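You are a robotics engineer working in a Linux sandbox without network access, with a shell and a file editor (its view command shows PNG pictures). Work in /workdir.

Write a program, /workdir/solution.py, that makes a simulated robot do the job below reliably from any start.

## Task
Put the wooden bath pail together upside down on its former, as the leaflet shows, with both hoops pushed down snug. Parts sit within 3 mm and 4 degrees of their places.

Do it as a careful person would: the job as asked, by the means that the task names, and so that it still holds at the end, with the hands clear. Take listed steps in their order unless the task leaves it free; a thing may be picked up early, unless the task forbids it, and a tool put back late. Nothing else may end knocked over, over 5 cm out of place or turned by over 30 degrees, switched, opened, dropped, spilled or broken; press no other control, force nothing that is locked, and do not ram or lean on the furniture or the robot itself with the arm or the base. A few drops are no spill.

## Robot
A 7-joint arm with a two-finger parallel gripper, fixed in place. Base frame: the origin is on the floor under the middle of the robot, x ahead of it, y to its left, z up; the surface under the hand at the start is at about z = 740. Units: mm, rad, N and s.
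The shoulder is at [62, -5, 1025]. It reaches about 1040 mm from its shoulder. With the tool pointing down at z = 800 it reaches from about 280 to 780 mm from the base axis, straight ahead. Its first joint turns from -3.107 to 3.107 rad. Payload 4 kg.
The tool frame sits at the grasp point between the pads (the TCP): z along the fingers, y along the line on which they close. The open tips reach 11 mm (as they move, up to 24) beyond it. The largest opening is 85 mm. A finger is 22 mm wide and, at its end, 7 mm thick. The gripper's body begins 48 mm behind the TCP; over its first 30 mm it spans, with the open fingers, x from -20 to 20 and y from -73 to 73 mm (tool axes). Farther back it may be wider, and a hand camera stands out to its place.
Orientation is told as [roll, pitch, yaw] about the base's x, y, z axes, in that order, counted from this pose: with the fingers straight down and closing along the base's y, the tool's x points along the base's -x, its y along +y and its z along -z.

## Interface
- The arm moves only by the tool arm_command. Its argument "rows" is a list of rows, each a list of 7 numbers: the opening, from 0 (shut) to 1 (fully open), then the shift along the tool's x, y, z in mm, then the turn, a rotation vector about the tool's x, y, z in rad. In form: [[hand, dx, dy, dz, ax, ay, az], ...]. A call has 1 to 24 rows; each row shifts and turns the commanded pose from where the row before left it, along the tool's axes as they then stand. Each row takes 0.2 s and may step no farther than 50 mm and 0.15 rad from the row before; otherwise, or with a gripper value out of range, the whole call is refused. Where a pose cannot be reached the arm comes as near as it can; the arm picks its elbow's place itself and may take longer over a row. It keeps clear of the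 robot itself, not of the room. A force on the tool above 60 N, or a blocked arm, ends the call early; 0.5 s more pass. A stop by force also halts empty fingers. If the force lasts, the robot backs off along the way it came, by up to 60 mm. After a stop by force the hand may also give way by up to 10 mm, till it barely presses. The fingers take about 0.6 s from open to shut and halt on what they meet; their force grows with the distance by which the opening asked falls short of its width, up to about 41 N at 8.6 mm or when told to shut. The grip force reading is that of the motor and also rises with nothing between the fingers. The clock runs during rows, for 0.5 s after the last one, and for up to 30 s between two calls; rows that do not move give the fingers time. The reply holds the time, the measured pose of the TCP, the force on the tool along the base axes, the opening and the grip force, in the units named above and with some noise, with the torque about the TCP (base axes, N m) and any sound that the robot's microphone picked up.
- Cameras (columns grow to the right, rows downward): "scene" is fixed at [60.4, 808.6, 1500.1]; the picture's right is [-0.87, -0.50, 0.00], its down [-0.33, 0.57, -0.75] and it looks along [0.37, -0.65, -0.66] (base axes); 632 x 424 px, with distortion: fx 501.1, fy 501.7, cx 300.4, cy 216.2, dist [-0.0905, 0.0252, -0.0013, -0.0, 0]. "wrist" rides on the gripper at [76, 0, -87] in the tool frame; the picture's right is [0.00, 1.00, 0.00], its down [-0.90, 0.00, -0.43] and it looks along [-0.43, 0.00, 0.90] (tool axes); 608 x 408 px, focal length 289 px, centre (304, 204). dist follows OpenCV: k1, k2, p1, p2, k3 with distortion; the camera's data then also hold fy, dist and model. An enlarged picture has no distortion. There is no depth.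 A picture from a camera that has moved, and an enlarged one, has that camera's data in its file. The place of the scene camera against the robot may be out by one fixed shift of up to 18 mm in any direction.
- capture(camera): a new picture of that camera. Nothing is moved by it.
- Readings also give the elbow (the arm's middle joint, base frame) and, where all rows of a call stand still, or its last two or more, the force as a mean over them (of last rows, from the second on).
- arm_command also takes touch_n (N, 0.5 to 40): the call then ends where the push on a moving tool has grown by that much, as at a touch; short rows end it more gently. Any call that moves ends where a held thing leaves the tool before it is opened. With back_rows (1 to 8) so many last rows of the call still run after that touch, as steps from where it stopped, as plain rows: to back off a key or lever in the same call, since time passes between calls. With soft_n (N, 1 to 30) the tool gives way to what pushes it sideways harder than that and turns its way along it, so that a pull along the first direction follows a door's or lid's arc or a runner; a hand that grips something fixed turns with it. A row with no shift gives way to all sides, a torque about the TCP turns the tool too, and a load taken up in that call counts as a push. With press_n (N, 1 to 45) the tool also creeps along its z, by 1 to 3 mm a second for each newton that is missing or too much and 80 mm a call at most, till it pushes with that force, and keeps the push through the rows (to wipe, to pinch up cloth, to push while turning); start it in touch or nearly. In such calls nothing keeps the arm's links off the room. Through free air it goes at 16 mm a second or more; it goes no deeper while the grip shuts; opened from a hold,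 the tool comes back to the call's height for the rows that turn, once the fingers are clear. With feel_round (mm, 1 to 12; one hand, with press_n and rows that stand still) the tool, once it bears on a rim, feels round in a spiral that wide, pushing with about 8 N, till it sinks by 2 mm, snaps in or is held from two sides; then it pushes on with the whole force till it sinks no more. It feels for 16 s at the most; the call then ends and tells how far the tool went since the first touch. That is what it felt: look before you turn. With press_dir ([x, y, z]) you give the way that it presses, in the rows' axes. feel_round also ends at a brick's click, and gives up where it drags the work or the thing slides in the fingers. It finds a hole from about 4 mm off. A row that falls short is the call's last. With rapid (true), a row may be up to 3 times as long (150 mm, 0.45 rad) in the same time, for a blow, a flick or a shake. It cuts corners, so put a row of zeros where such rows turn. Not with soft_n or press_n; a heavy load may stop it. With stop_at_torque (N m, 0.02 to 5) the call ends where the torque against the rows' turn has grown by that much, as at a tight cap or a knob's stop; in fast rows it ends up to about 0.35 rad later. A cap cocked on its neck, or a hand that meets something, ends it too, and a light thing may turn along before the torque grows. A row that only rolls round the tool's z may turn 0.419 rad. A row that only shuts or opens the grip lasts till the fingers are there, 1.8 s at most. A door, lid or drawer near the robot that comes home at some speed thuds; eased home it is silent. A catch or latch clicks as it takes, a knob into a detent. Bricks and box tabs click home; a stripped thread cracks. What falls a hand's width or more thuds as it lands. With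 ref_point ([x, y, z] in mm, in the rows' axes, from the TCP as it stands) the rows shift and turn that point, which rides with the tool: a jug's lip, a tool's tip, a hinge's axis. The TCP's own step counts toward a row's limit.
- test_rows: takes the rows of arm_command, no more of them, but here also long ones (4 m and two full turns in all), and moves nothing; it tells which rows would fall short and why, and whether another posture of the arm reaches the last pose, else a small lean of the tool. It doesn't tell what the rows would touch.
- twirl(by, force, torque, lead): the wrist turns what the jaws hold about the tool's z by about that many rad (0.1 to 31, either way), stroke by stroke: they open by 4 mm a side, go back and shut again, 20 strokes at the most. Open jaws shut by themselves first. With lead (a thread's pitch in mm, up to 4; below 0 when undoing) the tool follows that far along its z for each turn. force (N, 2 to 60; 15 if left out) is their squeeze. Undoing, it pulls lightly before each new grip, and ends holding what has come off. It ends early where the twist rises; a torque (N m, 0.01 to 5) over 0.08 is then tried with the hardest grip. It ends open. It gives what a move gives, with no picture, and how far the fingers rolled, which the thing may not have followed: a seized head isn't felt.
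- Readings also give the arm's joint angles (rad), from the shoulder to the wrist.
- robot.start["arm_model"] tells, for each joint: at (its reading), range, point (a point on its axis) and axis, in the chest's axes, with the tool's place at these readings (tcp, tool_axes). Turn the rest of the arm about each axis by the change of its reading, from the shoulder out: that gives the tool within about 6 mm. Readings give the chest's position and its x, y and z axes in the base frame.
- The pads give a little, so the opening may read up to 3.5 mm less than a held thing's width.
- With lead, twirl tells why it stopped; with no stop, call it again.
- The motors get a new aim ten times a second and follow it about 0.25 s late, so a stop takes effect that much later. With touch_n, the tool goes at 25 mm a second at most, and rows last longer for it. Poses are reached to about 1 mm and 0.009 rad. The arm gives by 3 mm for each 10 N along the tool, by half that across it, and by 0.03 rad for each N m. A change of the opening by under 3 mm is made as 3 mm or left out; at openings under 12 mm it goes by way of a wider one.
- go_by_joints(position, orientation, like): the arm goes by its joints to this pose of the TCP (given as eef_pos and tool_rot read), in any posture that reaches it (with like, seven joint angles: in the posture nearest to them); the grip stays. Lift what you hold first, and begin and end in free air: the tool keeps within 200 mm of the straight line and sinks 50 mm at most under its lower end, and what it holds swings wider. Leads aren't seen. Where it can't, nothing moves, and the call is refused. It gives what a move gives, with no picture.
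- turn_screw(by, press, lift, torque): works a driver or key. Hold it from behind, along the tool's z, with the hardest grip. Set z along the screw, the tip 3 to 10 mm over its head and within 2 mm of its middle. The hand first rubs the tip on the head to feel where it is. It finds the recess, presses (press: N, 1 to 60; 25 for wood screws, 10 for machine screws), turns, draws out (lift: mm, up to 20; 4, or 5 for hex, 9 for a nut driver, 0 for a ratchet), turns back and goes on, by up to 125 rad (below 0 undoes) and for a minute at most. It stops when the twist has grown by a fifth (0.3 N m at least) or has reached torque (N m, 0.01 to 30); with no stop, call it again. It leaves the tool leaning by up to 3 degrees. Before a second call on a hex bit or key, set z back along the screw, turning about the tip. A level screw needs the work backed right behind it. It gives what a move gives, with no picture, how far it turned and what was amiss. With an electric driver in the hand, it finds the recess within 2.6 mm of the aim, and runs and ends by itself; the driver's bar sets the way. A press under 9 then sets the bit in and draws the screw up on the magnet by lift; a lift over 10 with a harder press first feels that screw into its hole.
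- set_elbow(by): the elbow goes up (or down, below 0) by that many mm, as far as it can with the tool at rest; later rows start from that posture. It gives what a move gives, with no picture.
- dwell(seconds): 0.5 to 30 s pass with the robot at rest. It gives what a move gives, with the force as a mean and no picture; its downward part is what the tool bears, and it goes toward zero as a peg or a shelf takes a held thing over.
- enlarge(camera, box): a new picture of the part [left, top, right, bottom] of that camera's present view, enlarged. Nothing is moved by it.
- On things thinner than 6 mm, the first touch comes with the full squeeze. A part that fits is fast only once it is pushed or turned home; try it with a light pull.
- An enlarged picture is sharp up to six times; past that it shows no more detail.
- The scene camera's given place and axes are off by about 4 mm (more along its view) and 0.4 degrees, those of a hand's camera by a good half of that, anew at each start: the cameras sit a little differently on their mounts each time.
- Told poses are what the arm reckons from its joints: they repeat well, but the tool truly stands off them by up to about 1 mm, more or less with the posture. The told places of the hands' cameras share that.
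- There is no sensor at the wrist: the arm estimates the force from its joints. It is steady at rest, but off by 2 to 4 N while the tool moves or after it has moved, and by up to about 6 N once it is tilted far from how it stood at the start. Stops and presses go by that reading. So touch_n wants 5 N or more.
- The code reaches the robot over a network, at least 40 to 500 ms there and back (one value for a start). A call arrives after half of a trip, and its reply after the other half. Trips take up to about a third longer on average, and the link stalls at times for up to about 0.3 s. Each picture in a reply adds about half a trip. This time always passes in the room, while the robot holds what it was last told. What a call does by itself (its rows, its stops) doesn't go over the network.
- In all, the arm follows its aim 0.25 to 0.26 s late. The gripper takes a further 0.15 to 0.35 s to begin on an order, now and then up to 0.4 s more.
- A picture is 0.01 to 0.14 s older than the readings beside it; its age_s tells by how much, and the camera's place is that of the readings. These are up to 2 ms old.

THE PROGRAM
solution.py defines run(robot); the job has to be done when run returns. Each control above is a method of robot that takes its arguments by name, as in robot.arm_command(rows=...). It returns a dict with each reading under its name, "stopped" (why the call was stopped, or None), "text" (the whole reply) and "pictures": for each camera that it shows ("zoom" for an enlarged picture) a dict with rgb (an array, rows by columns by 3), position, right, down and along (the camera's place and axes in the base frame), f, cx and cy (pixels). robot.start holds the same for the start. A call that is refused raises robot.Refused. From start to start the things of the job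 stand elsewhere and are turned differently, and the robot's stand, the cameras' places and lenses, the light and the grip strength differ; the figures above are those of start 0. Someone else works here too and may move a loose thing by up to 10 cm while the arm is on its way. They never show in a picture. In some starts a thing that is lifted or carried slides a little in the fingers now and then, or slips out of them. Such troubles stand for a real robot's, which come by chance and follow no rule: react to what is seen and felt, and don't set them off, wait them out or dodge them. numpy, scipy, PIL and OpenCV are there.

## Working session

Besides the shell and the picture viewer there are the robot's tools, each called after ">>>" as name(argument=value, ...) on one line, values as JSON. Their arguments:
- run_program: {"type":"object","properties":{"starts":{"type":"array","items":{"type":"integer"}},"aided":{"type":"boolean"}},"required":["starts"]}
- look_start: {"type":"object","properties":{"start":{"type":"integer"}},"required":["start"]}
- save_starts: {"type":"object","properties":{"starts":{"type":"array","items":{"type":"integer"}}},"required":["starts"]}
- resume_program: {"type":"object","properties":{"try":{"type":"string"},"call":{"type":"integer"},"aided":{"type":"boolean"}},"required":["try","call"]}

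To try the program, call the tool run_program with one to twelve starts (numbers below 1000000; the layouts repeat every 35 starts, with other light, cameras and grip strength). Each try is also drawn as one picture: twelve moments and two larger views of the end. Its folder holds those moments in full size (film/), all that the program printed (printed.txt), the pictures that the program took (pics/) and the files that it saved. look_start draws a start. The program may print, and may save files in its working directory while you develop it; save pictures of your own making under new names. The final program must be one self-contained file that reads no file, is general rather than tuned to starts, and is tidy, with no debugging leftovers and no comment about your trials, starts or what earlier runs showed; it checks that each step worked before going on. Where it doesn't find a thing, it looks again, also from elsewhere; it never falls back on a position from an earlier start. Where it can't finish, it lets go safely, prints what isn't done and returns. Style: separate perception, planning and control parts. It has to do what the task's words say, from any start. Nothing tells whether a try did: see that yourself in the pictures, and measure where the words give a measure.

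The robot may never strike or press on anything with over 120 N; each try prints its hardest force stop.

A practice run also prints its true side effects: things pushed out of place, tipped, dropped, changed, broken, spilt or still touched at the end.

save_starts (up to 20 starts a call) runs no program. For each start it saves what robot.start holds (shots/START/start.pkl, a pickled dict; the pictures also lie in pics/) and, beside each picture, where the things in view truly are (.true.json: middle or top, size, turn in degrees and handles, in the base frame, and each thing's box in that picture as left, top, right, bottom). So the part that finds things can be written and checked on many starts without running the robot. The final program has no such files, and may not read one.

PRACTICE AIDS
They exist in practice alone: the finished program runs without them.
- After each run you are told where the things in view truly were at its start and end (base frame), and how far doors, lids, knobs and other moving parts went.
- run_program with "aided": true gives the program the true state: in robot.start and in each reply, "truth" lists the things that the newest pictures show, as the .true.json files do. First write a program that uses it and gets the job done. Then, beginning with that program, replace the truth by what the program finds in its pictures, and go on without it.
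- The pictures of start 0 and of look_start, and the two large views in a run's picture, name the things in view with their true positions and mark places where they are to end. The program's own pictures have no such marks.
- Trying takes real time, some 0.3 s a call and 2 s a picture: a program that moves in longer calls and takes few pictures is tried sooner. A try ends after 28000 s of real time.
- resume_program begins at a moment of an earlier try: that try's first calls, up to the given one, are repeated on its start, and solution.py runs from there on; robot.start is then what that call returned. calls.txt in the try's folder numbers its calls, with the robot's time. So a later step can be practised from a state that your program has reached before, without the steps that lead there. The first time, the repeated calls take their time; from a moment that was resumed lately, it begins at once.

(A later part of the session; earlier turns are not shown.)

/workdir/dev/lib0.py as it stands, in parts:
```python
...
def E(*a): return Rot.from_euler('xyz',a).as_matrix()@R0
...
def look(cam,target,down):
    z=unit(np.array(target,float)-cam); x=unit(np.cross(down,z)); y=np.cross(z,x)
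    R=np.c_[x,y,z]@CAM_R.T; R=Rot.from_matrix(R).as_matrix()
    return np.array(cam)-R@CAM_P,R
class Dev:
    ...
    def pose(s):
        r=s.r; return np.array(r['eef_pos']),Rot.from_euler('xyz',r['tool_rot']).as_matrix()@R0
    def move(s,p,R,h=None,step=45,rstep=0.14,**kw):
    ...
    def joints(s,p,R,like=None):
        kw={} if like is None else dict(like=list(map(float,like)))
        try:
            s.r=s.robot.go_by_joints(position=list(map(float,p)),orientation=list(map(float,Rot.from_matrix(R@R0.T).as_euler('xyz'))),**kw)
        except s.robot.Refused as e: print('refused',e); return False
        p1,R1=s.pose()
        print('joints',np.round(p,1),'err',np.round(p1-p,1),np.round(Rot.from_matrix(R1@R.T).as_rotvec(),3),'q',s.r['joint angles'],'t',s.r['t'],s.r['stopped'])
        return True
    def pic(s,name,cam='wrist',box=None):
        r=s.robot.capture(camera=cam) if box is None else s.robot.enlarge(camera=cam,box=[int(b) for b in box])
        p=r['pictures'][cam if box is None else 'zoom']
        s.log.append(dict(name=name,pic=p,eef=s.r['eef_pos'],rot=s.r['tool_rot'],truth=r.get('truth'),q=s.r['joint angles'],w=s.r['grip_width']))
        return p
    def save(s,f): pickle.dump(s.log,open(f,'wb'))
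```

>>> run_program(starts=[0], aided=true)

```text
start 0: the program ran to its end; ended at 64 s after 49 calls; force stops 0; side effects: none; picture: runs/006_start0/film.png
truly, at the start (base frame, mm): pail former middle [470.0, 60.0, 789.0], turned -96.0 degrees; pail bottom middle [429.0, -194.0, 791.0], turned -91.0 degrees; pail stave middle [371.0, 489.0, 796.0], turned -173.0 degrees; pail stave middle [378.0, 426.0, 796.0], turned -173.0 degrees; pail stave middle [386.0, 364.0, 796.0], turned -173.0 degrees; pail stave middle [393.0, 301.0, 796.0], turned -173.0 degrees; pail stave middle [401.0, 239.0, 796.0], turned -173.0 degrees; pail stave middle [430.0, 496.0, 796.0], turned -173.0 degrees; pail stave middle [438.0, 434.0, 796.0], turned -173.0 degrees; pail stave middle [490.0, 470.0, 752.0], turned 112.0 degrees; pail stave middle [453.0, 308.0, 796.0], turned -173.0 degrees; pail stave middle [460.0, 246.0, 796.0], turned -173.0 degrees; thin copper hoop middle [591.0, 348.0, 752.0], turned -83.0 degrees; broad copper hoop middle [609.0, -287.0, 756.0], turned -158.0 degrees; stave rack middle [521.0, 380.0, 758.0], turned -83.0 degrees
truly, at the end (base frame, mm): pail former middle [470.0, 60.0, 789.0], turned -96.0 degrees; pail bottom middle [429.0, -194.0, 791.0], turned -91.0 degrees; pail stave middle [371.0, 489.0, 796.0], turned -173.0 degrees; pail stave middle [378.0, 426.0, 796.0], turned -173.0 degrees; pail stave middle [386.0, 364.0, 796.0], turned -173.0 degrees; pail stave middle [393.0, 301.0, 796.0], turned -173.0 degrees; pail stave middle [401.0, 239.0, 796.0], turned -173.0 degrees; pail stave middle [430.0, 496.0, 796.0], turned -173.0 degrees; pail stave middle [438.0, 434.0, 796.0], turned -173.0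 degrees; pail stave middle [490.0, 470.0, 752.0], turned 112.0 degrees; pail stave middle [453.0, 308.0, 796.0], turned -173.0 degrees; pail stave middle [460.0, 246.0, 796.0], turned -173.0 degrees; thin copper hoop middle [591.0, 348.0, 752.0], turned -83.0 degrees; broad copper hoop middle [609.0, -287.0, 756.0], turned -158.0 degrees; stave rack middle [521.0, 380.0, 758.0], turned -83.0 degrees; bath pail leaflet middle [838.0, 72.0, 873.0], turned -87.0 degrees
, 434.0, 796.0], 'size': [21.0, 55.0, 100.0], 'yaw': -173.0, 'tilt': 0, 'foot_top_z': [746.0, 846.0]}, {'name': 'pail stave', 'centre': [490.0, 470.0, 752.0], 'size': [21.0, 55.0, 100.0], 'yaw': 112.0, 'tilt': 95, 'foot_top_z': [737.0, 767.0]}, {'name': 'pail stave', 'centre': [453.0, 308.0, 796.0], 'size': [21.0, 55.0, 100.0], 'yaw': -173.0, 'tilt': 0, 'foot_top_z': [746.0, 846.0]}, {'name': 'pail stave', 'centre': [460.0, 246.0, 796.0], 'size': [21.0, 55.0, 100.0], 'yaw': -173.0, 'tilt': 0, 'foot_top_z': [746.0, 846.0]}, {'name': 'thin copper hoop', 'centre': [591.0, 348.0, 752.0], 'size': [182.0, 182.0, 12.0], 'yaw': -83.0, 'tilt': 0, 'foot_top_z': [746.0, 758.0]}, {'name': 'broad copper hoop', 'centre': [609.0, -287.0, 756.0], 'size': [174.0, 174.0, 20.0], 'yaw': -158.0, 'tilt': 0, 'foot_top_z': [746.0, 766.0]}, {'name': 'stave rack', 'centre': [521.0, 380.0, 758.0], 'size': [320.0, 330.0, 36.0], 'yaw': -83.0, 'tilt': 0, 'foot_top_z': [740.0, 776.0]}, {'name': 'bath pail leaflet', 'centre': [838.0, 72.0, 873.0], 'size': [420.0, 193.0, 265.0], 'yaw': -87.0, 'tilt': 0, 'foot_top_z': [740.0, 1005.0]}], 'pictures': {}}
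move [ 470.   60. 1050.] err [0.4 0.6 1.1] [-0.003 -0.001  0.004] q [0.07, 0.265, -0.099, 1.534, 0.028, 1.344, 2.475] F [1.4, 1.3, -0.4] 85.1 None
move [ 463.7 -228.7  954.7] err [-1.5 -0.3 -0.4] [ 0.003 -0.001 -0.002] q [-0.508, 0.641, 0.101, 1.29, -0.119, 1.494, 2.978] F [0.5, -0.7, -0.9] 85.1 None
move [ 613.1 -299.7  949.7] err [-0.2 -0.7 -1.1] [ 0.     0.007 -0.   ] q [-0.518, 1.087, 0.082, 0.379, -0.14, 1.861, 2.894] F [0.0, 0.2, -0.3] 85.1 None
move [ 470.   60. 1050.] err [ 1.3 -1.2  0.2] [ 0.003 -0.001 -0.001] q [-0.112, 0.283, -0.333, 1.529, 0.091, 1.342, 2.412] F [-0.4, -0.5, -0.7] 85.1 None
move [ 450.  200. 1000.] err [-0.3  0.8 -0.7] [-0.009  0.003  0.003] q [0.199, 0.387, -0.398, 1.564, 0.161, 1.229, 1.998] F [-0.2, -0.4, -0.8] 85.1 None
move [ 450.  200. 1000.] err [-0.9  0.1  0.1] [ 0.008 -0.    -0.005] q [0.185, 0.377, -0.4, 1.576, 0.148, 1.215, 2.005] F [0.0, 0.3, -1.8] 85.1 None
move [ 450.  200. 1000.] err [-0.2 -0.6  0. ] [ 0.    -0.004  0.003] q [0.201, 0.375, -0.386, 1.576, 0.15, 1.216, 2.012] F [-0.6, 0.0, -2.0] 51.2 None
move [ 450.  200. 1000.] err [0.4 0.7 0.2] [-0.004  0.002  0.003] q [0.206, 0.384, -0.384, 1.564, 0.154, 1.229, 2.007] F [-0.8, -0.1, -1.9] 25.3 None
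move [ 450.  200. 1000.] err [-0.3 -0.7  0. ] [-0.    -0.004 -0.005] q [0.201, 0.375, -0.384, 1.576, 0.15, 1.216, 2.004] F [-1.2, 0.0, -1.8] 0.0 None
```

```bash
cd /workdir; ls runs/006_start0; head -c 2200 runs/006_start0/printed.txt; cat > dev/show.py <<'E'
import cv2,numpy as np,pickle
def sheet(ims,name,cols=3,w=640,h=425,labels=None):
    out=[]
    for k,i in enumerate(ims):
        o=np.zeros((h,w,3),np.uint8); i=np.ascontiguousarray(i[:,:,::-1])
        s=min(w/i.shape[1],h/i.shape[0])
        if s<1 or s>1.2: i=cv2.resize(i,None,fx=s*0.999,fy=s*0.999,interpolation=cv2.INTER_AREA if s<1 else cv2.INTER_CUBIC)
        o[:i.shape[0],:i.shape[1]]=i
        if labels: cv2.putText(o,str(labels[k]),(4,18),0,0.6,(0,255,255),2)
        out.append(o)
    while len(out)%cols: out.append(out[0]*0)
    cv2.imwrite(name,np.vstack([np.hstack(out[i:i+cols]) for i in range(0,len(out),cols)]))
E
python3 - <<'E'
import sys; sys.path.insert(0,'/workdir/dev')
from show import *
L=pickle.load(open('/workdir/runs/006_start0/e1.pkl','rb'))
print([l['name'] for l in L])
Z=[l for l in L if l['name'].endswith('z')]
sheet([l['pic']['rgb'][::-1,::-1] if 'leaf' in l['name'] else l['pic']['rgb'] for l in Z],'/workdir/v/a.png',labels=[l['name'] for l in Z])
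E
```

```text
calls.txt
e1.pkl
film
film.png
pics
printed.txt
solution.py
move [ 723.5   65.  1077.5] err [ 0.1 -0.1 -0.3] [ 0.003  0.003 -0.003] q [-0.028, 0.62, -0.281, 0.986, 0.222, 1.18, 2.969] F [-0.9, -0.1, 0.7] 85.1 None
move [516.1  60.  993.4] err [ 0.1 -0.9  0.4] [ 0.002 -0.001  0.001] q [-0.042, 0.653, -0.283, 1.173, 0.106, 1.641, 2.923] F [1.6, 0.4, -1.2] 85.1 None
move [396.3  60.  953.1] err [-0.7 -0.3  0.3] [-0.008 -0.002 -0.002] q [-0.18, -0.037, -0.447, 2.342, 0.258, 0.424, 2.656] F [-1.6, -0.3, 0.4] 85.1 None
move [467.  360.  973.8] err [-0.9  0.2  0.6] [-0.005 -0.     0.003] q [0.412, 0.874, -0.576, 0.888, 0.209, 1.679, 2.293] F [0.4, 0.6, -1.3] 85.1 None
move [410.  520.4 951. ] err [ 0.4 -2.1  0.7] [0.014 0.004 0.021] q [1.068, 1.206, 0.14, 0.129, 0.068, 2.049, 0.714] F [0.1, -0.4, 0.9] 85.1 None
move [614.5 348.  947.4] err [-18.2  15.2   0.8] [-0.033 -0.037 -0.124] q [0.543, 1.236, -0.152, 0.056, 0.042, 2.018, 2.423] F [1.0, 0.3, -0.8] 85.1 None
{'stopped': None, 'text': 'would fall short: row 2 (row 2: joint 4, 6 at its end (1 is at the shoulder); short by 391.0 mm and 0.0 rad; no clear posture reaches the last pose from here)', 'would fall short': 'row 2 (row 2: joint 4, 6 at its end (1 is at the shoulder); short by 391.0 mm and 0.0 rad; no clear posture reaches the last pose from here)', 'truth': [{'name': 'pail former', 'centre': [470.0, 60.0, 789.0], 'size': [210.0, 210.0, 98.0], 'yaw': -96.0, 'tilt': 0, 'foot_top_z': [740.0, 838.0]}, {'name': 'pail bottom', 'centre': [429.0, -194.0, 791.0], 'size': [147.0, 146.0, 10.0], 'yaw': -91.0, 'tilt': 0, 'foot_top_z': [786.0, 796.0]}, {'name': 'pail stave', 'centre': [371.0, 489.0, 796.0], 'size': [21.0, 55.0, 100.0], 'yaw': -173.0, 'tilt': 0, 'foot_top_z': [746.0, 846.0]}, {'name': 'pail stave', 'centre':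 [378.0, 426.0, 796.0], 'size': [21.0, 55.0, 100.0], 'yaw': -173.0, 'tilt': 0, 'foot_top_z': [746.0, 846.0]}, {'name': 'pail stave', 'centre': [386.0, 364.0, 796.0], 'size': [21.0, 55.0, 100.0], 'yaw': -173.0, 'tilt': 0, 'foot_top_z': [746.0, 846.0]}, {'name': 'pail stave', 'centre': [393.0, 301.0, 796.0], 'size': [21.0, 55.0, 100.0], 'yaw': -173.0, 'tilt': 0, 'foot_top_z': [746.0, 846.0]}, {'name': 'pail stave', 'centre': [401.0, 239.0, 796.0], 'size': [21.0, 55.['leaf', 'leafz', 'leafz', 'ftop', 'ftopz', 'fside', 'fsidez', 'rack', 'rackz', 'rack2', 'rack2z', 'thin', 'thinz', 'disc', 'discz', 'broad', 'broadz', 'g1', 'g0.6', 'g0.3', 'g0']
```

View /workdir/v/a.png

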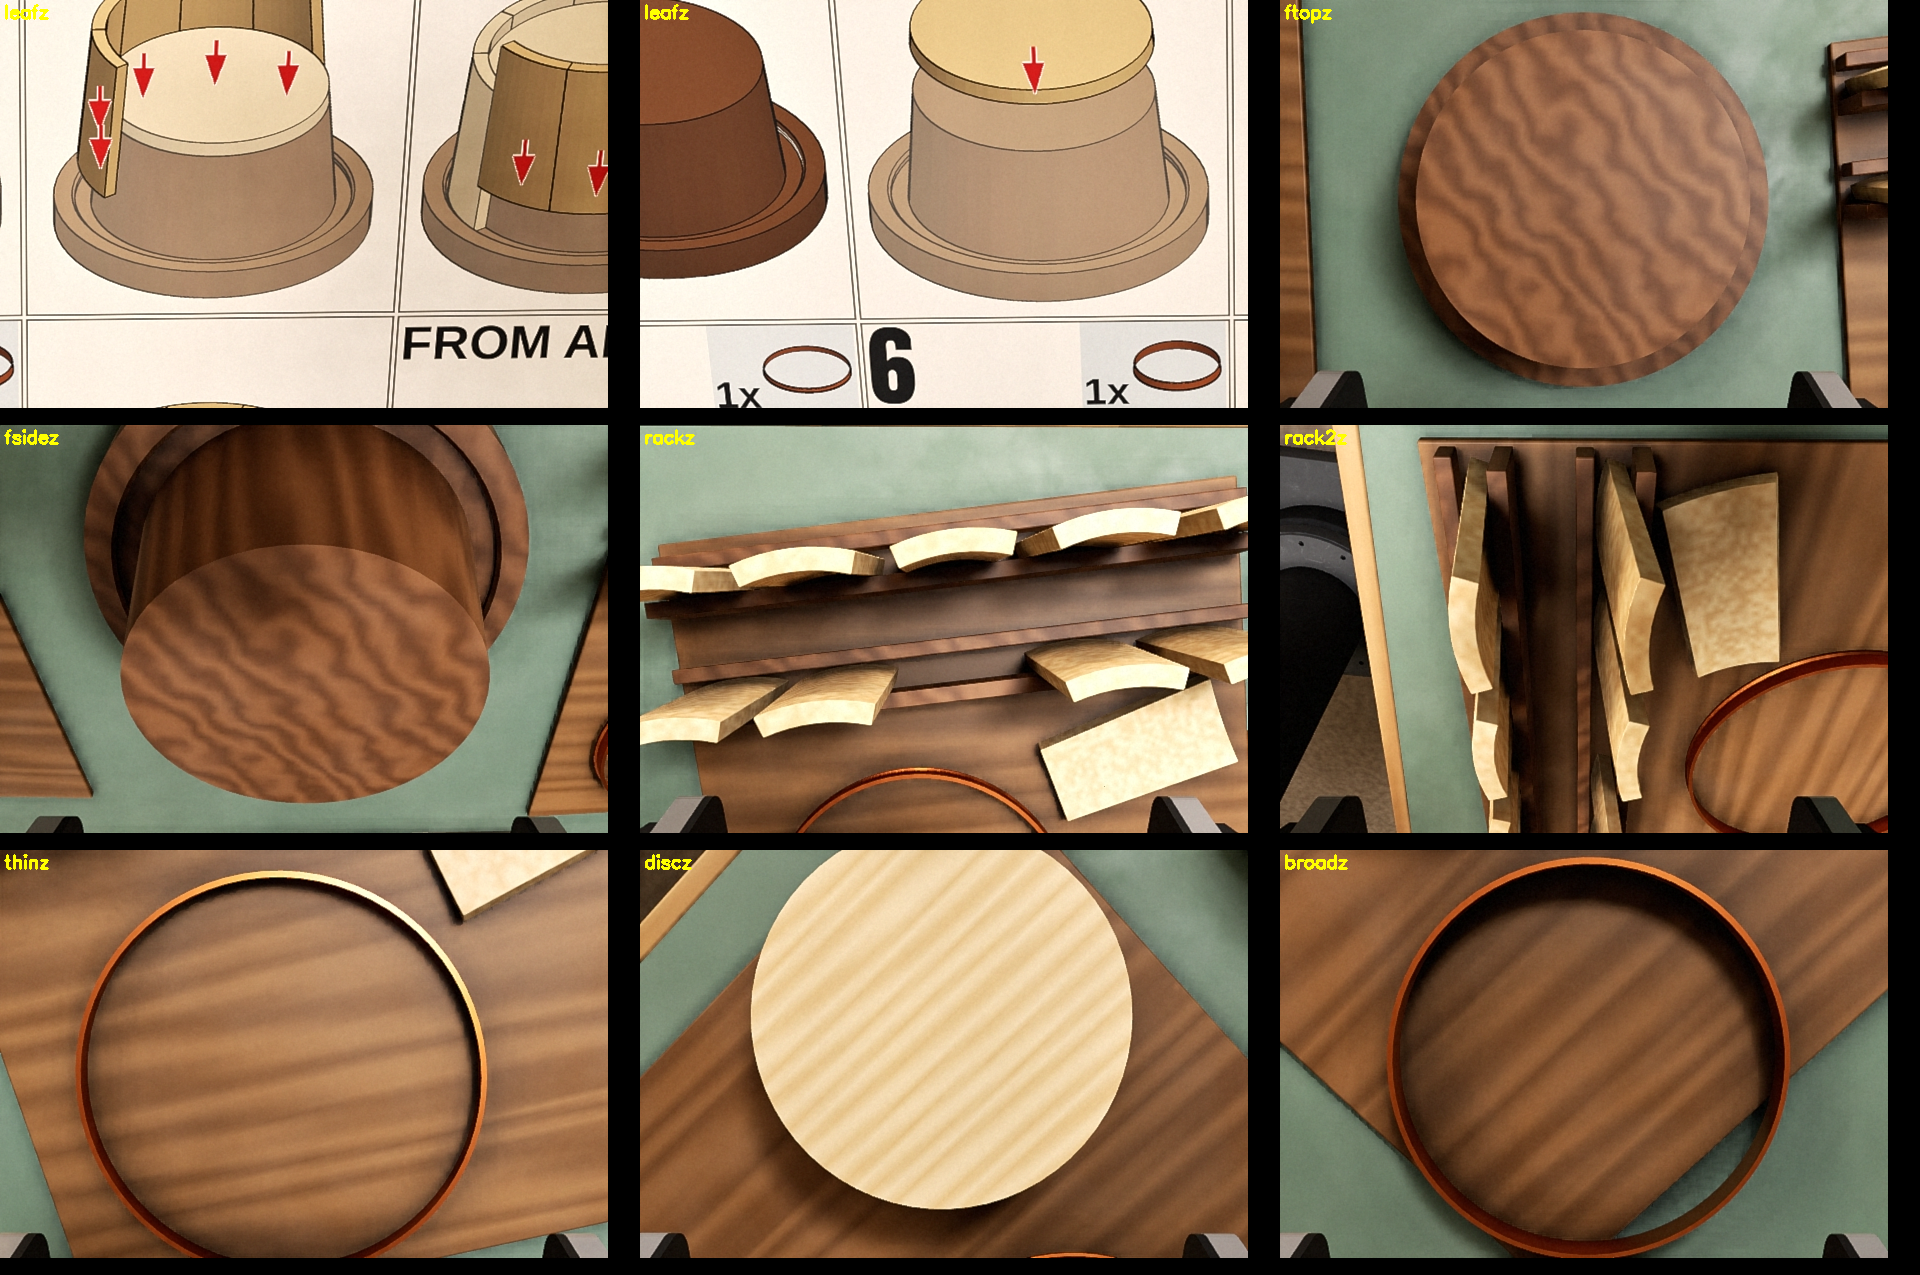

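```bash
cd /workdir; cat > dev/geo0.py <<'E'
import numpy as np,cv2,pickle,json
from scipy.ndimage import map_coordinates,gaussian_filter
from scipy.optimize import least_squares
from scipy.spatial.transform import Rotation as Rot
class V:
    def __init__(s,p):
        s.rgb=p['rgb']; s.pos=np.array(p['position'],float); s.R=np.c_[p['right'],p['down'],p['along']]; s.f=p['f']; s.c=np.array([p['cx'],p['cy']])-0.5
    def proj(s,P):
        q=(np.asarray(P,float)-s.pos)@s.R; return q[...,:2]/q[...,2:]*s.f+s.c
    def ray(s,uv):
        uv=np.asarray(uv,float); return np.concatenate([(uv-s.c)/s.f,np.ones(uv.shape[:-1]+(1,))],-1)@s.R.T
    def onz(s,uv,z):
        r=s.ray(uv); return s.pos+r*((z-s.pos[2])/r[...,2:])
    def samp(s,uv):
        return np.stack([map_coordinates(s.rgb[...,k].astype(float),[uv[...,1],uv[...,0]],order=1,mode='nearest') for k in range(3)],-1)
def load(path):
    p=json.load(open(path+'.json')); p['rgb']=cv2.imread(path+'.png')[:,:,::-1]; return V(p)
def circ(c,z,r,a): return np.stack([c[0]+r*np.cos(a),c[1]+r*np.sin(a),z+0*a],-1)
def fitc(v,c,z,r,w=3,a=None,it=3):
    a=np.linspace(0,2*np.pi,180,endpoint=False) if a is None else a
    c=np.array(c,float)
    for _ in range(it):
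        d=np.linspace(-w,w,61)
        P=np.stack([circ(c,z,r+x,a) for x in d],1); uv=v.proj(P); I=v.samp(uv)
        g=np.linalg.norm(gaussian_filter(I,(0,2,0),order=(0,1,0)),axis=-1); k=g.argmax(1)
        Q=P[np.arange(len(a)),k]
        ok=(uv[:,30,0]>3)&(uv[:,30,1]>3)&(uv[:,30,0]<v.rgb.shape[1]-3)&(uv[:,30,1]<v.rgb.shape[0]-3)
        Q=Q[ok]
        s=least_squares(lambda x:np.hypot(Q[:,0]-x[0],Q[:,1]-x[1])-x[2],[*c,r],loss='cauchy',f_scale=0.2)
        c,r=s.x[:2],s.x[2]; w=max(w/1.6,1)
    return np.round(s.x,2),round(np.median(abs(s.fun)),2)
E
python3 - <<'E'
import sys; sys.path.insert(0,'/workdir/dev')
from geo0 import *
from show import *
L=pickle.load(open('/workdir/runs/006_start0/e1.pkl','rb'))
D={l['name']:V(l['pic']) for l in L}
print('ftop',fitc(D['ftopz'],(470,60),838,74,6),fitc(D['fsidez'],(470,60),838,74,6))
for z in (756,758,760,762): print('rim',z,fitc(D['ftopz'],(470,60),z,105,5),fitc(D['fsidez'],(470,60),z,105,5))
print('disc',fitc(D['discz'],(429,-194),796,73,6))
print('thin',fitc(D['thinz'],(591,348),758,90,4),'broad',fitc(D['broadz'],(609,-287),766,86,4))
s=load('/workdir/runs/004_start0/pics/008_zoom')
print('scene',fitc(s,(470,60),838,74,15,it=6))
ims=[cv2.resize(D['fsidez'].rgb[:204,304:],None,fx=3,fy=3,interpolation=cv2.INTER_CUBIC),cv2.resize(s.rgb[180:384,100:404],None,fx=3,fy=3,interpolation=cv2.INTER_CUBIC)]
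ims=[(255*(i/255.)**0.55).astype(np.uint8) for i in ims]
sheet(ims,'/workdir/v/a.png',2,912,612)
E
```

```text
ftop (array([467.26,  58.89,  74.12]), np.float64(0.08)) (array([465.94,  59.1 ,  73.39]), np.float64(0.1))
rim 756 (array([467.44,  59.03, 107.83]), np.float64(0.07)) (array([471.28,  59.27, 107.87]), np.float64(0.24))
rim 758 (array([467.45,  59.03, 107.2 ]), np.float64(0.07)) (array([469.83,  59.27, 106.99]), np.float64(0.26))
rim 760 (array([467.47,  59.03, 106.57]), np.float64(0.07)) (array([468.36,  59.28, 106.12]), np.float64(0.25))
rim 762 (array([467.49,  59.03, 105.95]), np.float64(0.07)) (array([466.88,  59.28, 105.23]), np.float64(0.24))
disc (array([ 425.69, -192.23,   73.11]), np.float64(0.05))
thin (array([587.89, 347.28,  87.15]), np.float64(0.06)) broad (array([ 607.37, -286.22,   83.56]), np.float64(0.27))
scene (array([468.75,  60.99,  71.97]), np.float64(0.68))
```

View /workdir/v/a.png

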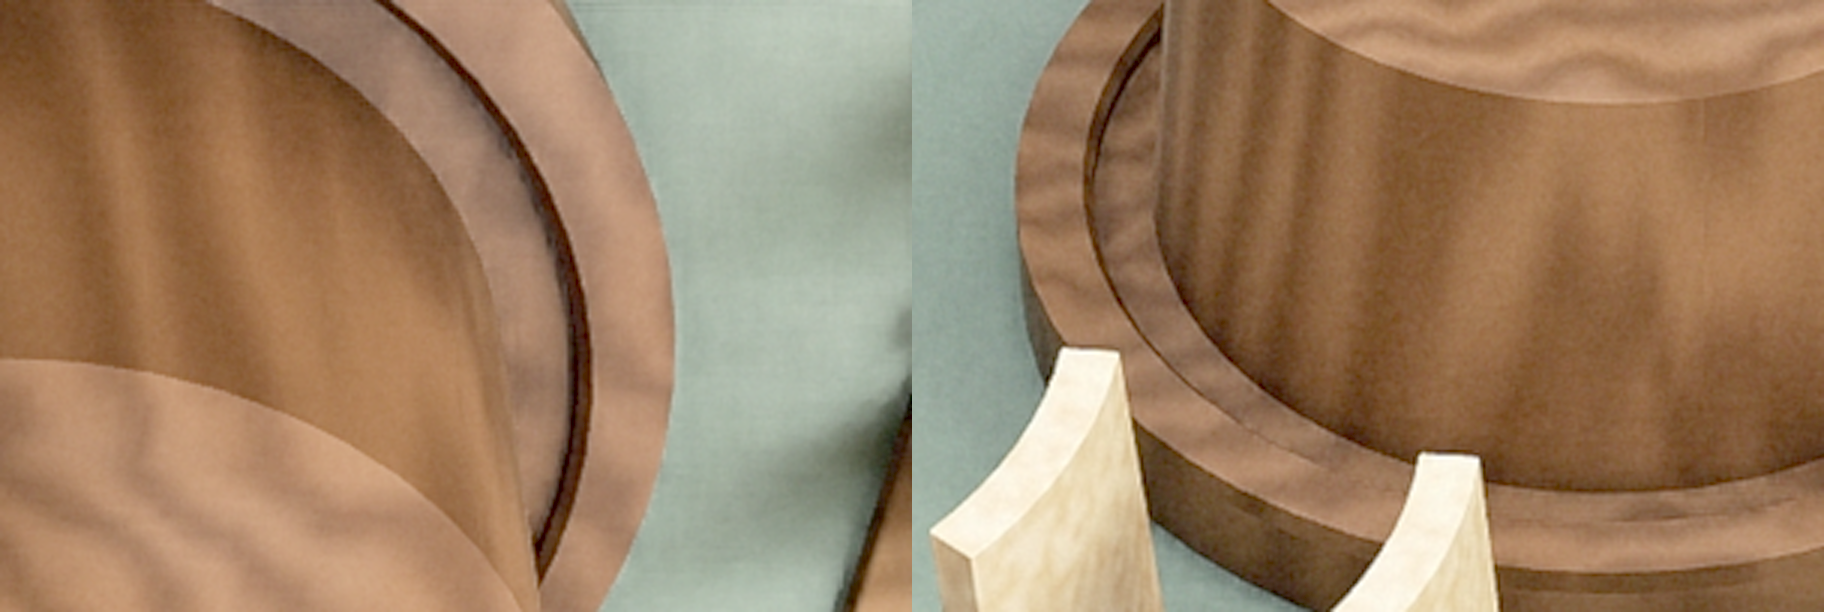

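```bash
cd /workdir; python3 - <<'E'
import sys; sys.path.insert(0,'/workdir/dev')
from show import *
import json
ims=[];lab=[]
for s in (3,5,9,10,20,21,25,26,27,29,33,18):
    d=pickle.load(open(f'shots/{s}/start.pkl','rb'))
    T=json.load(open(f'shots/{s}/pics/000_scene.true.json'))['things']
    b=np.array([t['box'] for t in T if t['name'] in('pail stave','thin copper hoop') and 'box' in t])
    x0,y0=b[:,:2].min(0)-8; x1,y1=b[:,2:].max(0)+8
    ims.append(d['pictures']['scene']['rgb'][max(y0,0):y1,max(x0,0):x1]); lab.append(s)
sheet(ims,'v/a.png',4,480,400,lab)
E
```

```text
(no output)
```

View /workdir/v/a.png

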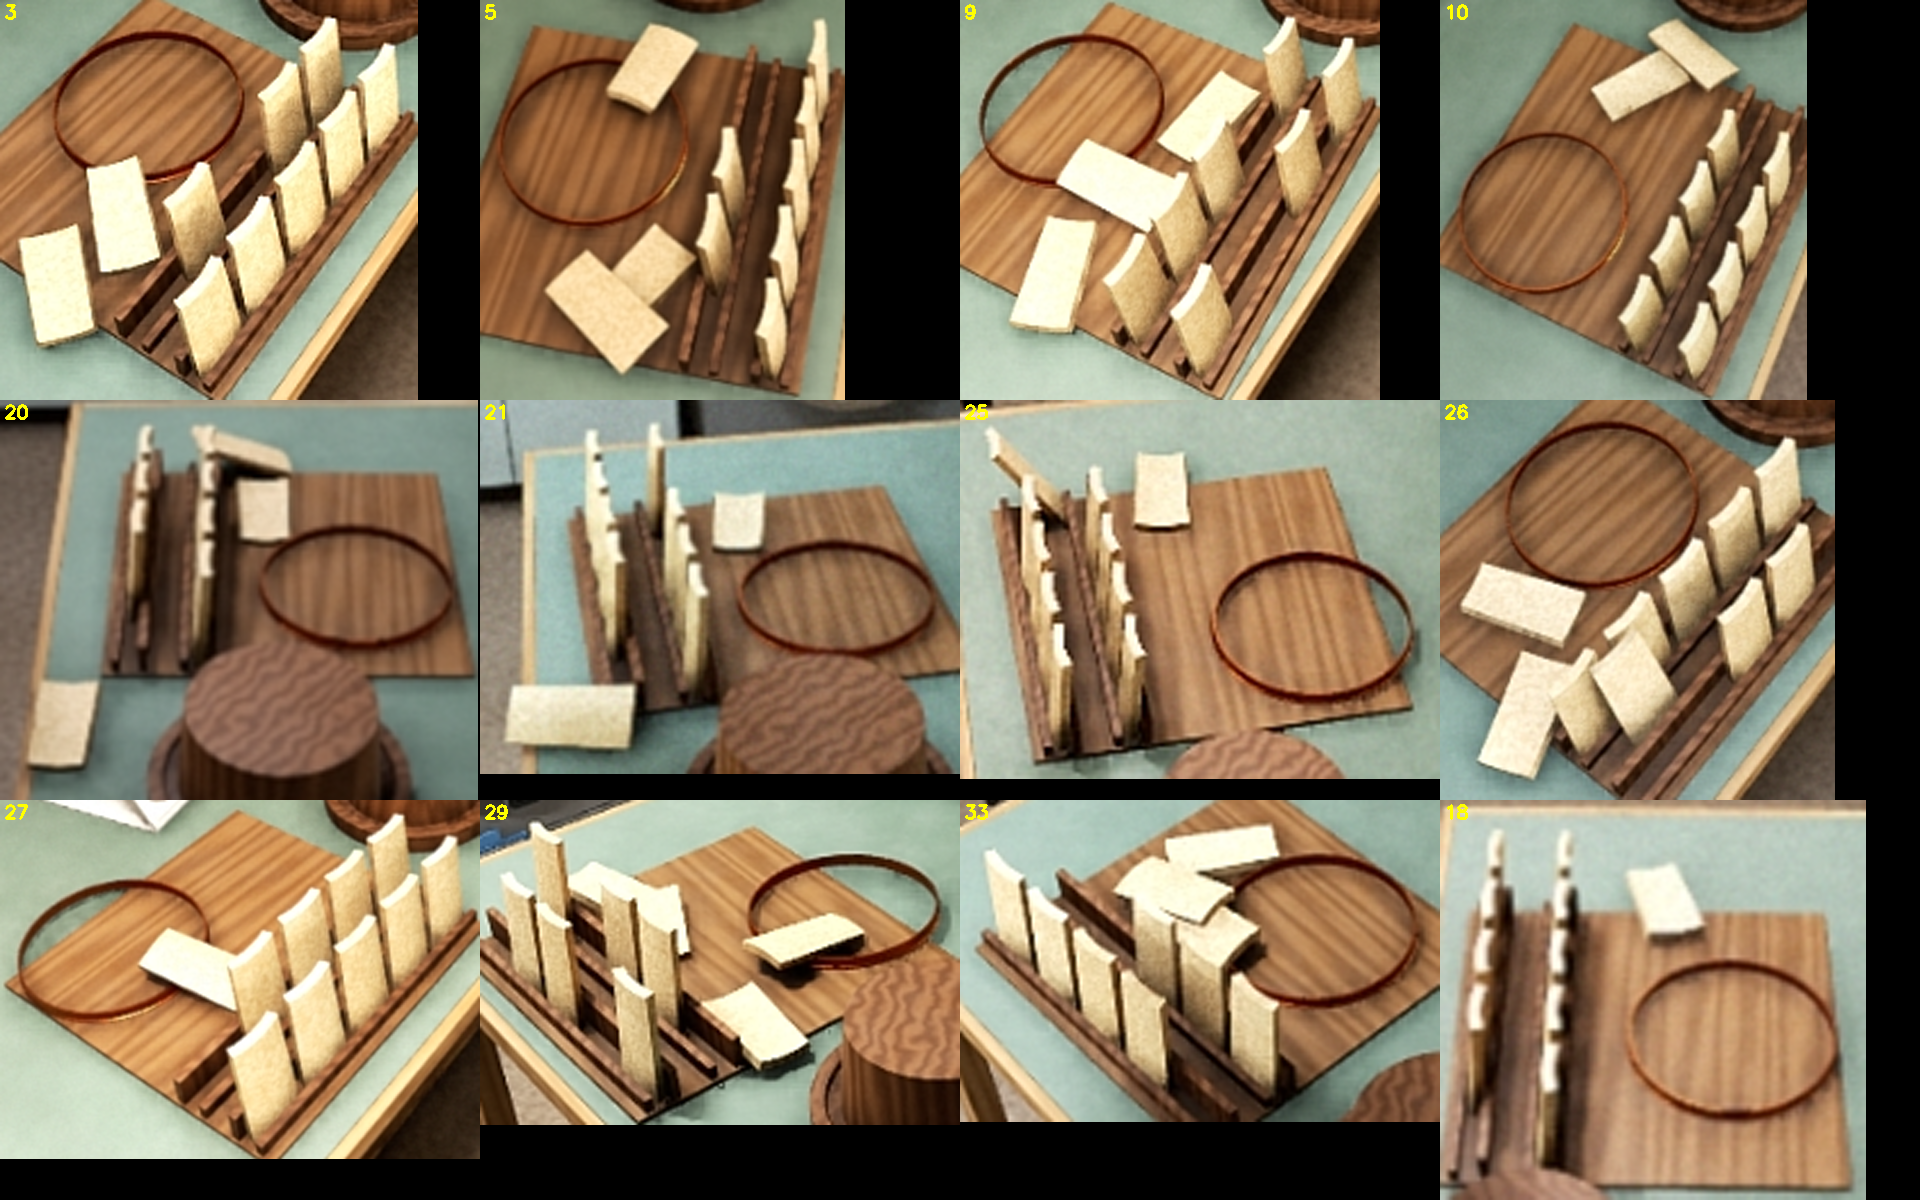

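```bash
mkdir -p /workdir/src && cd /workdir && cat > src/a_base.py <<'E'
"""Puts the wooden bath pail together upside down on its former.

The order is the leaflet's: the bottom goes on the former, ten staves go round it one beside
the other, then the thin hoop and the broad hoop are laid over them and pushed down.
Staves that lie about are first stood up in the rack. Units are mm, rad, N and s.
"""
from dataclasses import dataclass, field

import cv2
import numpy as np
from scipy.ndimage import gaussian_filter1d
from scipy.spatial.transform import Rotation

# =============================================================================================
# Geometry
# =============================================================================================

X, Y, Z = np.eye(3)
deg = np.radians


def unit(v):
    v = np.asarray(v, float)
    return v / np.maximum(np.linalg.norm(v, axis=-1, keepdims=True), 1e-12)


def rot(vector):
    return Rotation.from_rotvec(vector).as_matrix()


def rotvec(matrix):
    return Rotation.from_matrix(matrix).as_rotvec()


def heading(angle):
    """Level unit vectors at these angles from the base's x."""
    angle = np.asarray(angle, float)
    return np.stack([np.cos(angle), np.sin(angle), np.zeros_like(angle)], -1)


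def bearing(v):
    return np.arctan2(v[..., 1], v[..., 0])


def wrap(angle):
    return (angle + np.pi) % (2 * np.pi) - np.pi


def angle_between(a, b):
    return np.arccos(np.clip(np.sum(unit(a) * unit(b), -1), -1, 1))


class Pose:
    """A rigid placement: origin p and axes R (columns)."""

    def __init__(self, p=(0, 0, 0), R=None):
        self.p = np.array(p, float)
        self.R = np.eye(3) if R is None else np.array(R, float)

    @staticmethod
    def from_axes(p, y, z):
        """The pose with this z axis, and its y axis as near to y as can be."""
        z = unit(z)
        x = unit(np.cross(y, z))
        return Pose(p, np.column_stack([x, np.cross(z, x), z]))

    def __matmul__(self, other):
        return Pose(self.R @ other.p + self.p, self.R @ other.R)

    def inv(self):
        return Pose(-self.R.T @ self.p, self.R.T)

    def apply(self, points):
        return np.asarray(points, float) @ self.R.T + self.p

    def local(self, points):
        return (np.asarray(points, float) - self.p) @ self.R

    def shifted(self, v):
        return Pose(self.p + v, self.R)

    def turned(self, vector, about=None):
        about = self.p if about is None else np.asarray(about, float)
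        turn = rot(vector)
        return Pose(about + turn @ (self.p - about), turn @ self.R)

    def towards(self, other, share):
        turn = rotvec(other.R @ self.R.T)
        return Pose(self.p + share * (other.p - self.p), rot(share * turn) @ self.R)

    def gap(self, other):
        """Distance and angle to the other pose."""
        return np.linalg.norm(other.p - self.p), np.linalg.norm(rotvec(other.R @ self.R.T))

    x = property(lambda self: self.R[:, 0])
    y = property(lambda self: self.R[:, 1])
    z = property(lambda self: self.R[:, 2])

E
cat > src/d_kin.py <<'E'

class Kinematics:
    """The arm's chain from the robot's own model; all methods take many postures at once."""

    def __init__(self, start):
        model = start["arm_model"]
        chest = Pose(start["chest position"], np.array(start["chest axes"]).T)
        self.at = np.array(model["at"])
        self.low, self.high = np.array(model["range"]).T
        self.points = chest.apply(model["point"])
        self.axes = unit(np.array(model["axis"]) @ chest.R.T)
        self.tool = chest @ Pose(model["tcp"], rot(rotvec(np.array(model["tool_axes"]).T)))
        self.cross = np.array([np.cross(np.eye(3), a) for a in self.axes])
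        tip, turn, points, _ = self.forward(np.zeros((1, 7)))
        self.upright = turn[0]
        self.shoulder = np.array([*points[0, 0, :2], points[0, 1, 2]])
        self.upper_arm, self.forearm = np.diff(points[0, [1, 3, 5], 2])
        self.hand = tip[0, 2] - points[0, 5, 2]

    def forward(self, q):
        """Tool positions and axes, and each joint's point and axis."""
        turn = np.tile(np.eye(3), (len(q), 1, 1))
        shift = np.zeros((len(q), 3))
        points, axes = np.empty((2, len(q), 7, 3))
        for j in range(7):
            points[:, j] = turn @ self.points[j] + shift
            axes[:, j] = turn @ self.axes[j]
            a = (q[:, j] - self.at[j])[:, None, None]
            K = self.cross[j]
            turn = turn @ (np.eye(3) + np.sin(a) * K + (1 - np.cos(a)) * (K @ K))
            shift = points[:, j] - turn @ self.points[j]
        return turn @ self.tool.p + shift, turn @ self.tool.R, points, axes

    def seeds(self, p, R, flipped):
        """Elbow-up postures close to the poses, with the wrist bent one way or the other."""
        wrist = p - self.hand * R[:, :, 2] - self.shoulder
        a, b = self.upper_arm, self.forearm
        reach = np.clip(np.linalg.norm(wrist, axis=1), abs(a - b) + 1, a + b - 1)
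        q = np.zeros((len(p), 7))
        q[:, 0] = bearing(wrist)
        q[:, 3] = np.arccos((reach ** 2 - a ** 2 - b ** 2) / (2 * a * b))
        q[:, 1] = (np.arctan2(np.hypot(wrist[:, 0], wrist[:, 1]), wrist[:, 2])
                   - np.arctan2(b * np.sin(q[:, 3]), a + b * np.cos(q[:, 3])))
        arm = Rotation.from_euler("ZY", np.column_stack([q[:, 0], q[:, 1] + q[:, 3]])).as_matrix()
        M = arm.transpose(0, 2, 1) @ R @ self.upright.T
        sign = np.where(flipped, -1.0, 1.0)
        q[:, 4] = -np.arctan2(sign * M[:, 1, 2], sign * M[:, 0, 2])
        q[:, 5] = sign * np.arccos(np.clip(M[:, 2, 2], -1, 1))
        q[:, 6] = -np.arctan2(sign * M[:, 2, 1], -sign * M[:, 2, 0])
        return q

    def solve(self, p, R, q, rounds=12):
        """Postures near q that reach the poses, and whether they do so with room to spare."""
        room = np.array([0.2, 0.15, 0.2, 0.16, 0.2, 0.06, 0.15])
        q = np.clip(q, self.low + room, self.high - room)
        for _ in range(rounds + 1):
            tip, turn, points, axes = self.forward(q)
            error = np.hstack([(p - tip) / 300, rotvec(R @ turn.transpose(0, 2, 1))])
            J = np.concatenate([np.cross(axes, tip[:, None] - points) / 300, axes], 2)
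            normal = J.transpose(0, 2, 1) @ J + 3e-4 * np.eye(6)
            step = (J @ np.linalg.solve(normal, error[:, :, None]))[:, :, 0]
            step /= np.maximum(1, np.abs(step).max(1, keepdims=True) / 0.4)
            q = np.clip(q + step, self.low + room, self.high - room)
        return q, np.linalg.norm(error, axis=1) < 0.004

    def follow(self, paths, flipped=False):
        """Postures along each of many equally long lists of poses, and which lists can be followed."""
        good = np.ones(len(paths), bool)
        track = []
        for poses in zip(*paths):
            p, R = np.array([a.p for a in poses]), np.array([a.R for a in poses])
            q, reached = self.solve(p, R, track[-1] if track else self.seeds(p, R, flipped))
            good &= reached
            track.append(q)
        return np.stack(track, 1), good

E
cat > dev/t_kin.py <<'E'
import pickle,time
d=pickle.load(open('/workdir/shots/0/start.pkl','rb'))
K=Kinematics(d)
print(K.shoulder,K.upper_arm,K.forearm,K.hand,K.upright.round(3))
L=pickle.load(open('/workdir/runs/006_start0/e1.pkl','rb'))
R0=np.diag([-1.,1,-1])
for l in L[::3]:
    tip,turn,_,_=K.forward(np.array([l['q']]))
    R=Rotation.from_euler('xyz',l['rot']).as_matrix()@R0
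    q,ok=K.follow([[Pose(l['eef'],R)]])
    print((tip[0]-l['eef']).round(1),rotvec(turn[0]@R.T).round(3),q[0,0].round(2),ok,l['q'])
t=time.time()
P=[[Pose([x,0,770],rot([0,0,3.])@R0)] for x in np.arange(200,900,1.)]
q,ok=K.follow(P); print(np.arange(200,900)[ok][[0,-1]],time.time()-t)
E
cat src/a_base.py src/d_kin.py dev/t_kin.py > /tmp/t.py && python3 /tmp/t.py
```

```text
[6.0100e+01 8.8000e-02 1.0248e+03] 420.7836892464611 314.4308862267469 309.50010645671773 [[-1. -0. -0.]
 [ 0. -1. -0.]
 [-0. -0.  1.]]
[-0.4 -0.5 -0.9] [-0.     0.003 -0.   ] [-0.03  0.62 -0.29  0.99  0.23  1.18  2.9 ] [False] [-0.026, 0.618, -0.279, 0.99, 0.222, 1.178, 2.967]
[0.1 0.3 0.2] [-0.001  0.001  0.001] [-0.03  0.65 -0.25  1.18  0.09  1.64  2.9 ] [False] [-0.04, 0.654, -0.283, 1.173, 0.106, 1.641, 2.923]
[-0.  -0.4 -0.1] [-0.002  0.001 -0.   ] [ 0.29 -0.04  0.    2.35  0.3   0.43  2.61] [ True] [-0.18, -0.033, -0.445, 2.339, 0.257, 0.426, 2.662]
[ 0.4  0.3 -0.5] [-0.    -0.001  0.001] [1.06 1.2  0.02 0.19 0.18 1.98 0.7 ] [False] [1.068, 1.206, 0.136, 0.131, 0.07, 2.047, 0.714]
[-0.7  0.1 -0.5] [-0.002  0.003  0.002] [ 0.55  1.21  0.02  0.19 -0.12  1.98  2.43] [False] [0.545, 1.236, -0.152, 0.058, 0.042, 2.018, 2.421]
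[-0.1  0.4  0.2] [-0.     0.001  0.   ] [-0.53  1.09  0.    0.38 -0.07  1.85  2.88] [ True] [-0.518, 1.084, 0.082, 0.386, -0.14, 1.857, 2.894]
[-0.6  0.8  0.5] [-0.    -0.001  0.002] [0.47 0.35 0.   1.59 0.   1.21 2.15] [ True] [0.201, 0.375, -0.386, 1.576, 0.15, 1.216, 2.012]
[348 789] 0.05319976806640625
```

```bash
cd /workdir; cat > dev/e2.py <<'E'
def run(robot):
    d=Dev(robot); K=Kinematics(robot.start)
    def goto(p,R):
        q,ok=K.follow([[Pose(p,R)]])
        if not ok[0]: print('no ik',p); return False
        return d.joints(p,R,q[0,0])
    def rep(tag,p,R):
        p1,R1=d.pose(); print(tag,d.r['t'],np.round(p1-p,1),np.round(rotvec(R1@R.T),3),d.r['contact_force'])
    p,R=np.array([520,100,1000.]),E(0,0,-2.5)
    goto(p,R)
    for i in range(2): d.r=robot.dwell(seconds=1); rep('dwell',p,R)
    for i in range(4): d.r=robot.arm_command(rows=[[1,0,0,0,0,0,0]]); rep('zero',p,R)
    for i in range(8): d.r=robot.arm_command(rows=[[1,0.5,0,0,0,0,0]]); p=p+R[:,0]*0.5; rep('half',p,R)
    for i in range(8):
        s=20*(-1)**i; d.r=robot.arm_command(rows=[[1,0,0,s/4,0,0,0]]*4); p=p+R[:,2]*s; rep('big',p,R)
    F=np.array([470,60,838.])
    for a,tilt in ((0,0.1),(-1.57,0.1),(3.14,0.1),(1.57,0.1),(0.5,0.6),(-1.2,0.6),(1.8,0.6),(3.14,0.45),(2.4,0.2)):
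        h=heading(a); cam=F+270*(Z*np.cos(tilt)-h*np.sin(tilt))
        p,R=look(cam,F+h*40,h)
        if goto(p,R):
            d.r=robot.dwell(seconds=0.5)
            d.pic('cal'); d.pic('calz',box=[154,60,454,262])
    F=np.array([440,420,800.])
    for a,tilt in ((0,0.1),(3.14,0.1),(1.57,0.6),(0.3,0.7),(-1.2,0.3)):
        h=heading(a); cam=F+250*(Z*np.cos(tilt)-h*np.sin(tilt))
        p,R=look(cam,F+h*40,h)
        if goto(p,R):
            d.r=robot.dwell(seconds=0.5)
            d.pic('stz',box=[154,60,454,262])
    p,R=np.array([330,420,1000.]),E(0,0,-2.1)
    goto(p,R)
    for h in (1,0.5,0.12,0):
        d.move(p,R,h=h); d.r=robot.dwell(seconds=1)
        c=robot.start['pictures']['scene']; q=np.array([c['right'],c['down'],c['along']])@(p+[0,0,70]-c['position']); u=q[:2]/q[2]*c['f']+[c['cx'],c['cy']]
        d.pic(f'g{h}','scene',[u[0]-105,u[1]-70,u[0]+105,u[1]+70]); d.pic(f'w{h}')
    d.save('e2.pkl')
E
cat src/a_base.py src/d_kin.py dev/lib0.py dev/e2.py > solution.py
```

```text
(no output)
```

>>> run_program(starts=[0])

```text
start 0: the program ran to its end; ended at 49 s after 38 calls; force stops 0; side effects: none; picture: runs/007_start0/film.png
truly, at the start (base frame, mm): pail former middle [470.0, 60.0, 789.0], turned -96.0 degrees; pail bottom middle [429.0, -194.0, 791.0], turned -91.0 degrees; pail stave middle [371.0, 489.0, 796.0], turned -173.0 degrees; pail stave middle [378.0, 426.0, 796.0], turned -173.0 degrees; pail stave middle [386.0, 364.0, 796.0], turned -173.0 degrees; pail stave middle [393.0, 301.0, 796.0], turned -173.0 degrees; pail stave middle [401.0, 239.0, 796.0], turned -173.0 degrees; pail stave middle [430.0, 496.0, 796.0], turned -173.0 degrees; pail stave middle [438.0, 434.0, 796.0], turned -173.0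 degrees; pail stave middle [490.0, 470.0, 752.0], turned 112.0 degrees; pail stave middle [453.0, 308.0, 796.0], turned -173.0 degrees; pail stave middle [460.0, 246.0, 796.0], turned -173.0 degrees; thin copper hoop middle [591.0, 348.0, 752.0], turned -83.0 degrees; broad copper hoop middle [609.0, -287.0, 756.0], turned -158.0 degrees; stave rack middle [521.0, 380.0, 758.0], turned -83.0 degrees
truly, at the end (base frame, mm): pail former middle [470.0, 60.0, 789.0], turned -96.0 degrees; pail bottom middle [429.0, -194.0, 791.0], turned -91.0 degrees; pail stave middle [371.0, 489.0, 796.0], turned -173.0 degrees; pail stave middle [378.0, 426.0, 796.0], turned -173.0 degrees; pail stave middle [386.0, 364.0, 796.0], turned -173.0 degrees; pail stave middle [393.0, 301.0, 796.0], turned -173.0 degrees; pail stave middle [401.0, 239.0, 796.0], turned -173.0 degrees; pail stave middle [430.0, 496.0, 796.0], turned -173.0 degrees; pail stave middle [438.0, 434.0, 796.0], turned -173.0 degrees; pail stave middle [490.0, 470.0, 752.0], turned 112.0 degrees; pail stave middle [453.0, 308.0, 796.0], turned -173.0 degrees; pail stave middle [460.0, 246.0, 796.0], turned -173.0 degrees; thin copper hoop middle [591.0, 348.0, 752.0], turned -83.0 degrees; broad copper hoop middle [609.0, -287.0, 756.0], turned -158.0 degrees; stave rack middle [521.0, 380.0, 758.0], turned -83.0 degrees
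 5.6 [-47.5 168.   55.7] [0.  0.  2.5] [-0.1, 0.0, 0.0]
zero 6.6 [-47.5 168.   55.7] [0.  0.  2.5] [-0.1, 0.0, 0.0]
zero 7.6 [-47.5 168.   55.7] [0.  0.  2.5] [0.0, 0.0, 0.1]
half 8.6 [-47.9 167.7  55.7] [0.  0.  2.5] [0.0, -0.1, 0.0]
half 9.7 [-49.4 167.2  55.7] [0.  0.  2.5] [0.0, 0.1, -0.1]
half 10.7 [-50.2 167.6  55.7] [0.  0.  2.5] [0.1, -0.1, -0.2]
half 11.7 [-51.4 166.7  56. ] [0.  0.  2.5] [-0.1, 0.3, -0.2]
half 12.7 [-51.8 166.4  55.8] [0.  0.  2.5] [0.1, 0.4, -0.3]
half 13.8 [-52.2 166.1  55.8] [0.  0.  2.5] [0.0, 0.4, -0.2]
half 14.8 [-53.9 166.3  55.8] [0.  0.  2.5] [0.1, 0.3, 0.1]
half 15.8 [-54.2 166.   55.6] [0.  0.  2.5] [-0.1, 0.3, 0.2]
big 17.5 [-54.7 166.   55.6] [1.0e-03 0.0e+00 2.5e+00] [-0.2, 0.3, 0.8]
big 19.1 [-54.4 165.7  56.3] [0.  0.  2.5] [-0.7, 0.1, -1.1]
big 20.7 [-54.7 165.7  55.2] [1.0e-03 0.0e+00 2.5e+00] [-0.3, -1.4, 0.0]
big 22.3 [-54.8 165.4  56.2] [0.  0.  2.5] [-0.5, -0.7, 0.9]
big 24.0 [-55.1 165.8  55.5] [1.0e-03 0.0e+00 2.5e+00] [-0.2, -0.7, 0.2]
big 25.6 [-54.7 165.8  55.8] [0.  0.  2.5] [0.0, -0.5, -1.8]
big 27.2 [-54.7 165.9  55.4] [1.0e-03 0.0e+00 2.5e+00] [0.5, -0.8, -0.3]
big 28.8 [-54.7 165.9  56.1] [0.  0.  2.5] [-1.0, -0.2, -0.7]
no ik [ 500.64414331   60.         1005.78811803]
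no ik [ 470.02440275   29.35586641 1005.78811803]
no ik [ 439.35589555   60.04880548 1005.78811803]
no ik [ 470.02440275   90.64413359 1005.78811803]
no ik [421.25783553  33.37203419 996.81670492]
no ik [449.87414286 111.76675608 996.81670492]
no ik [482.61912252   5.91113878 996.81670492]
no ik [ 500.23298367   59.95184929 1004.401542  ]
no ik [ 460.15670092   69.01660262 1007.73163176]
no ik [473.76514168 420.         948.53846209]
no ik [406.23490115 420.05377615 948.53846209]
no ik [439.9651775  376.27110546 943.10359535]
no ik [384.26947715 402.76052907 936.98934518]
no ik [440.96700972 417.51270437 951.4767831 ]
no ik [ 330.  420. 1000.]
move [ 330.  420. 1000.] err [-0.5 -0.4  0. ] [-0.001 -0.002 -0.001] q [1.037, 0.485, 0.061, 1.367, -0.028, 1.29, 0.066] F [-1.0, 0.0, -0.4] 85.1 None
move [ 330.  420. 1000.] err [0.2 0.1 0.3] [-0.002  0.001  0.   ] q [1.033, 0.487, 0.061, 1.363, -0.03, 1.293, 0.07] F [-0.7, -0.2, -0.8] 42.9 None
move [ 330.  420. 1000.] err [-0.8 -0.5  0.1] [-0.002  0.001  0.   ] q [1.035, 0.485, 0.061, 1.367, -0.03, 1.292, 0.068] F [-0.4, 0.0, -1.3] 10.9 None
move [ 330.  420. 1000.] err [ 0.2  0.  -0.7] [-0.002  0.001  0.   ] q [1.033, 0.489, 0.061, 1.365, -0.03, 1.292, 0.07] F [-0.7, -0.2, -1.0] 0.0 None
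```

```bash
cd /workdir; sed -i '/^def unit/d' dev/lib0.py; cat src/a_base.py src/d_kin.py dev/lib0.py dev/e2.py > solution.py
```

```text
(no output)
```

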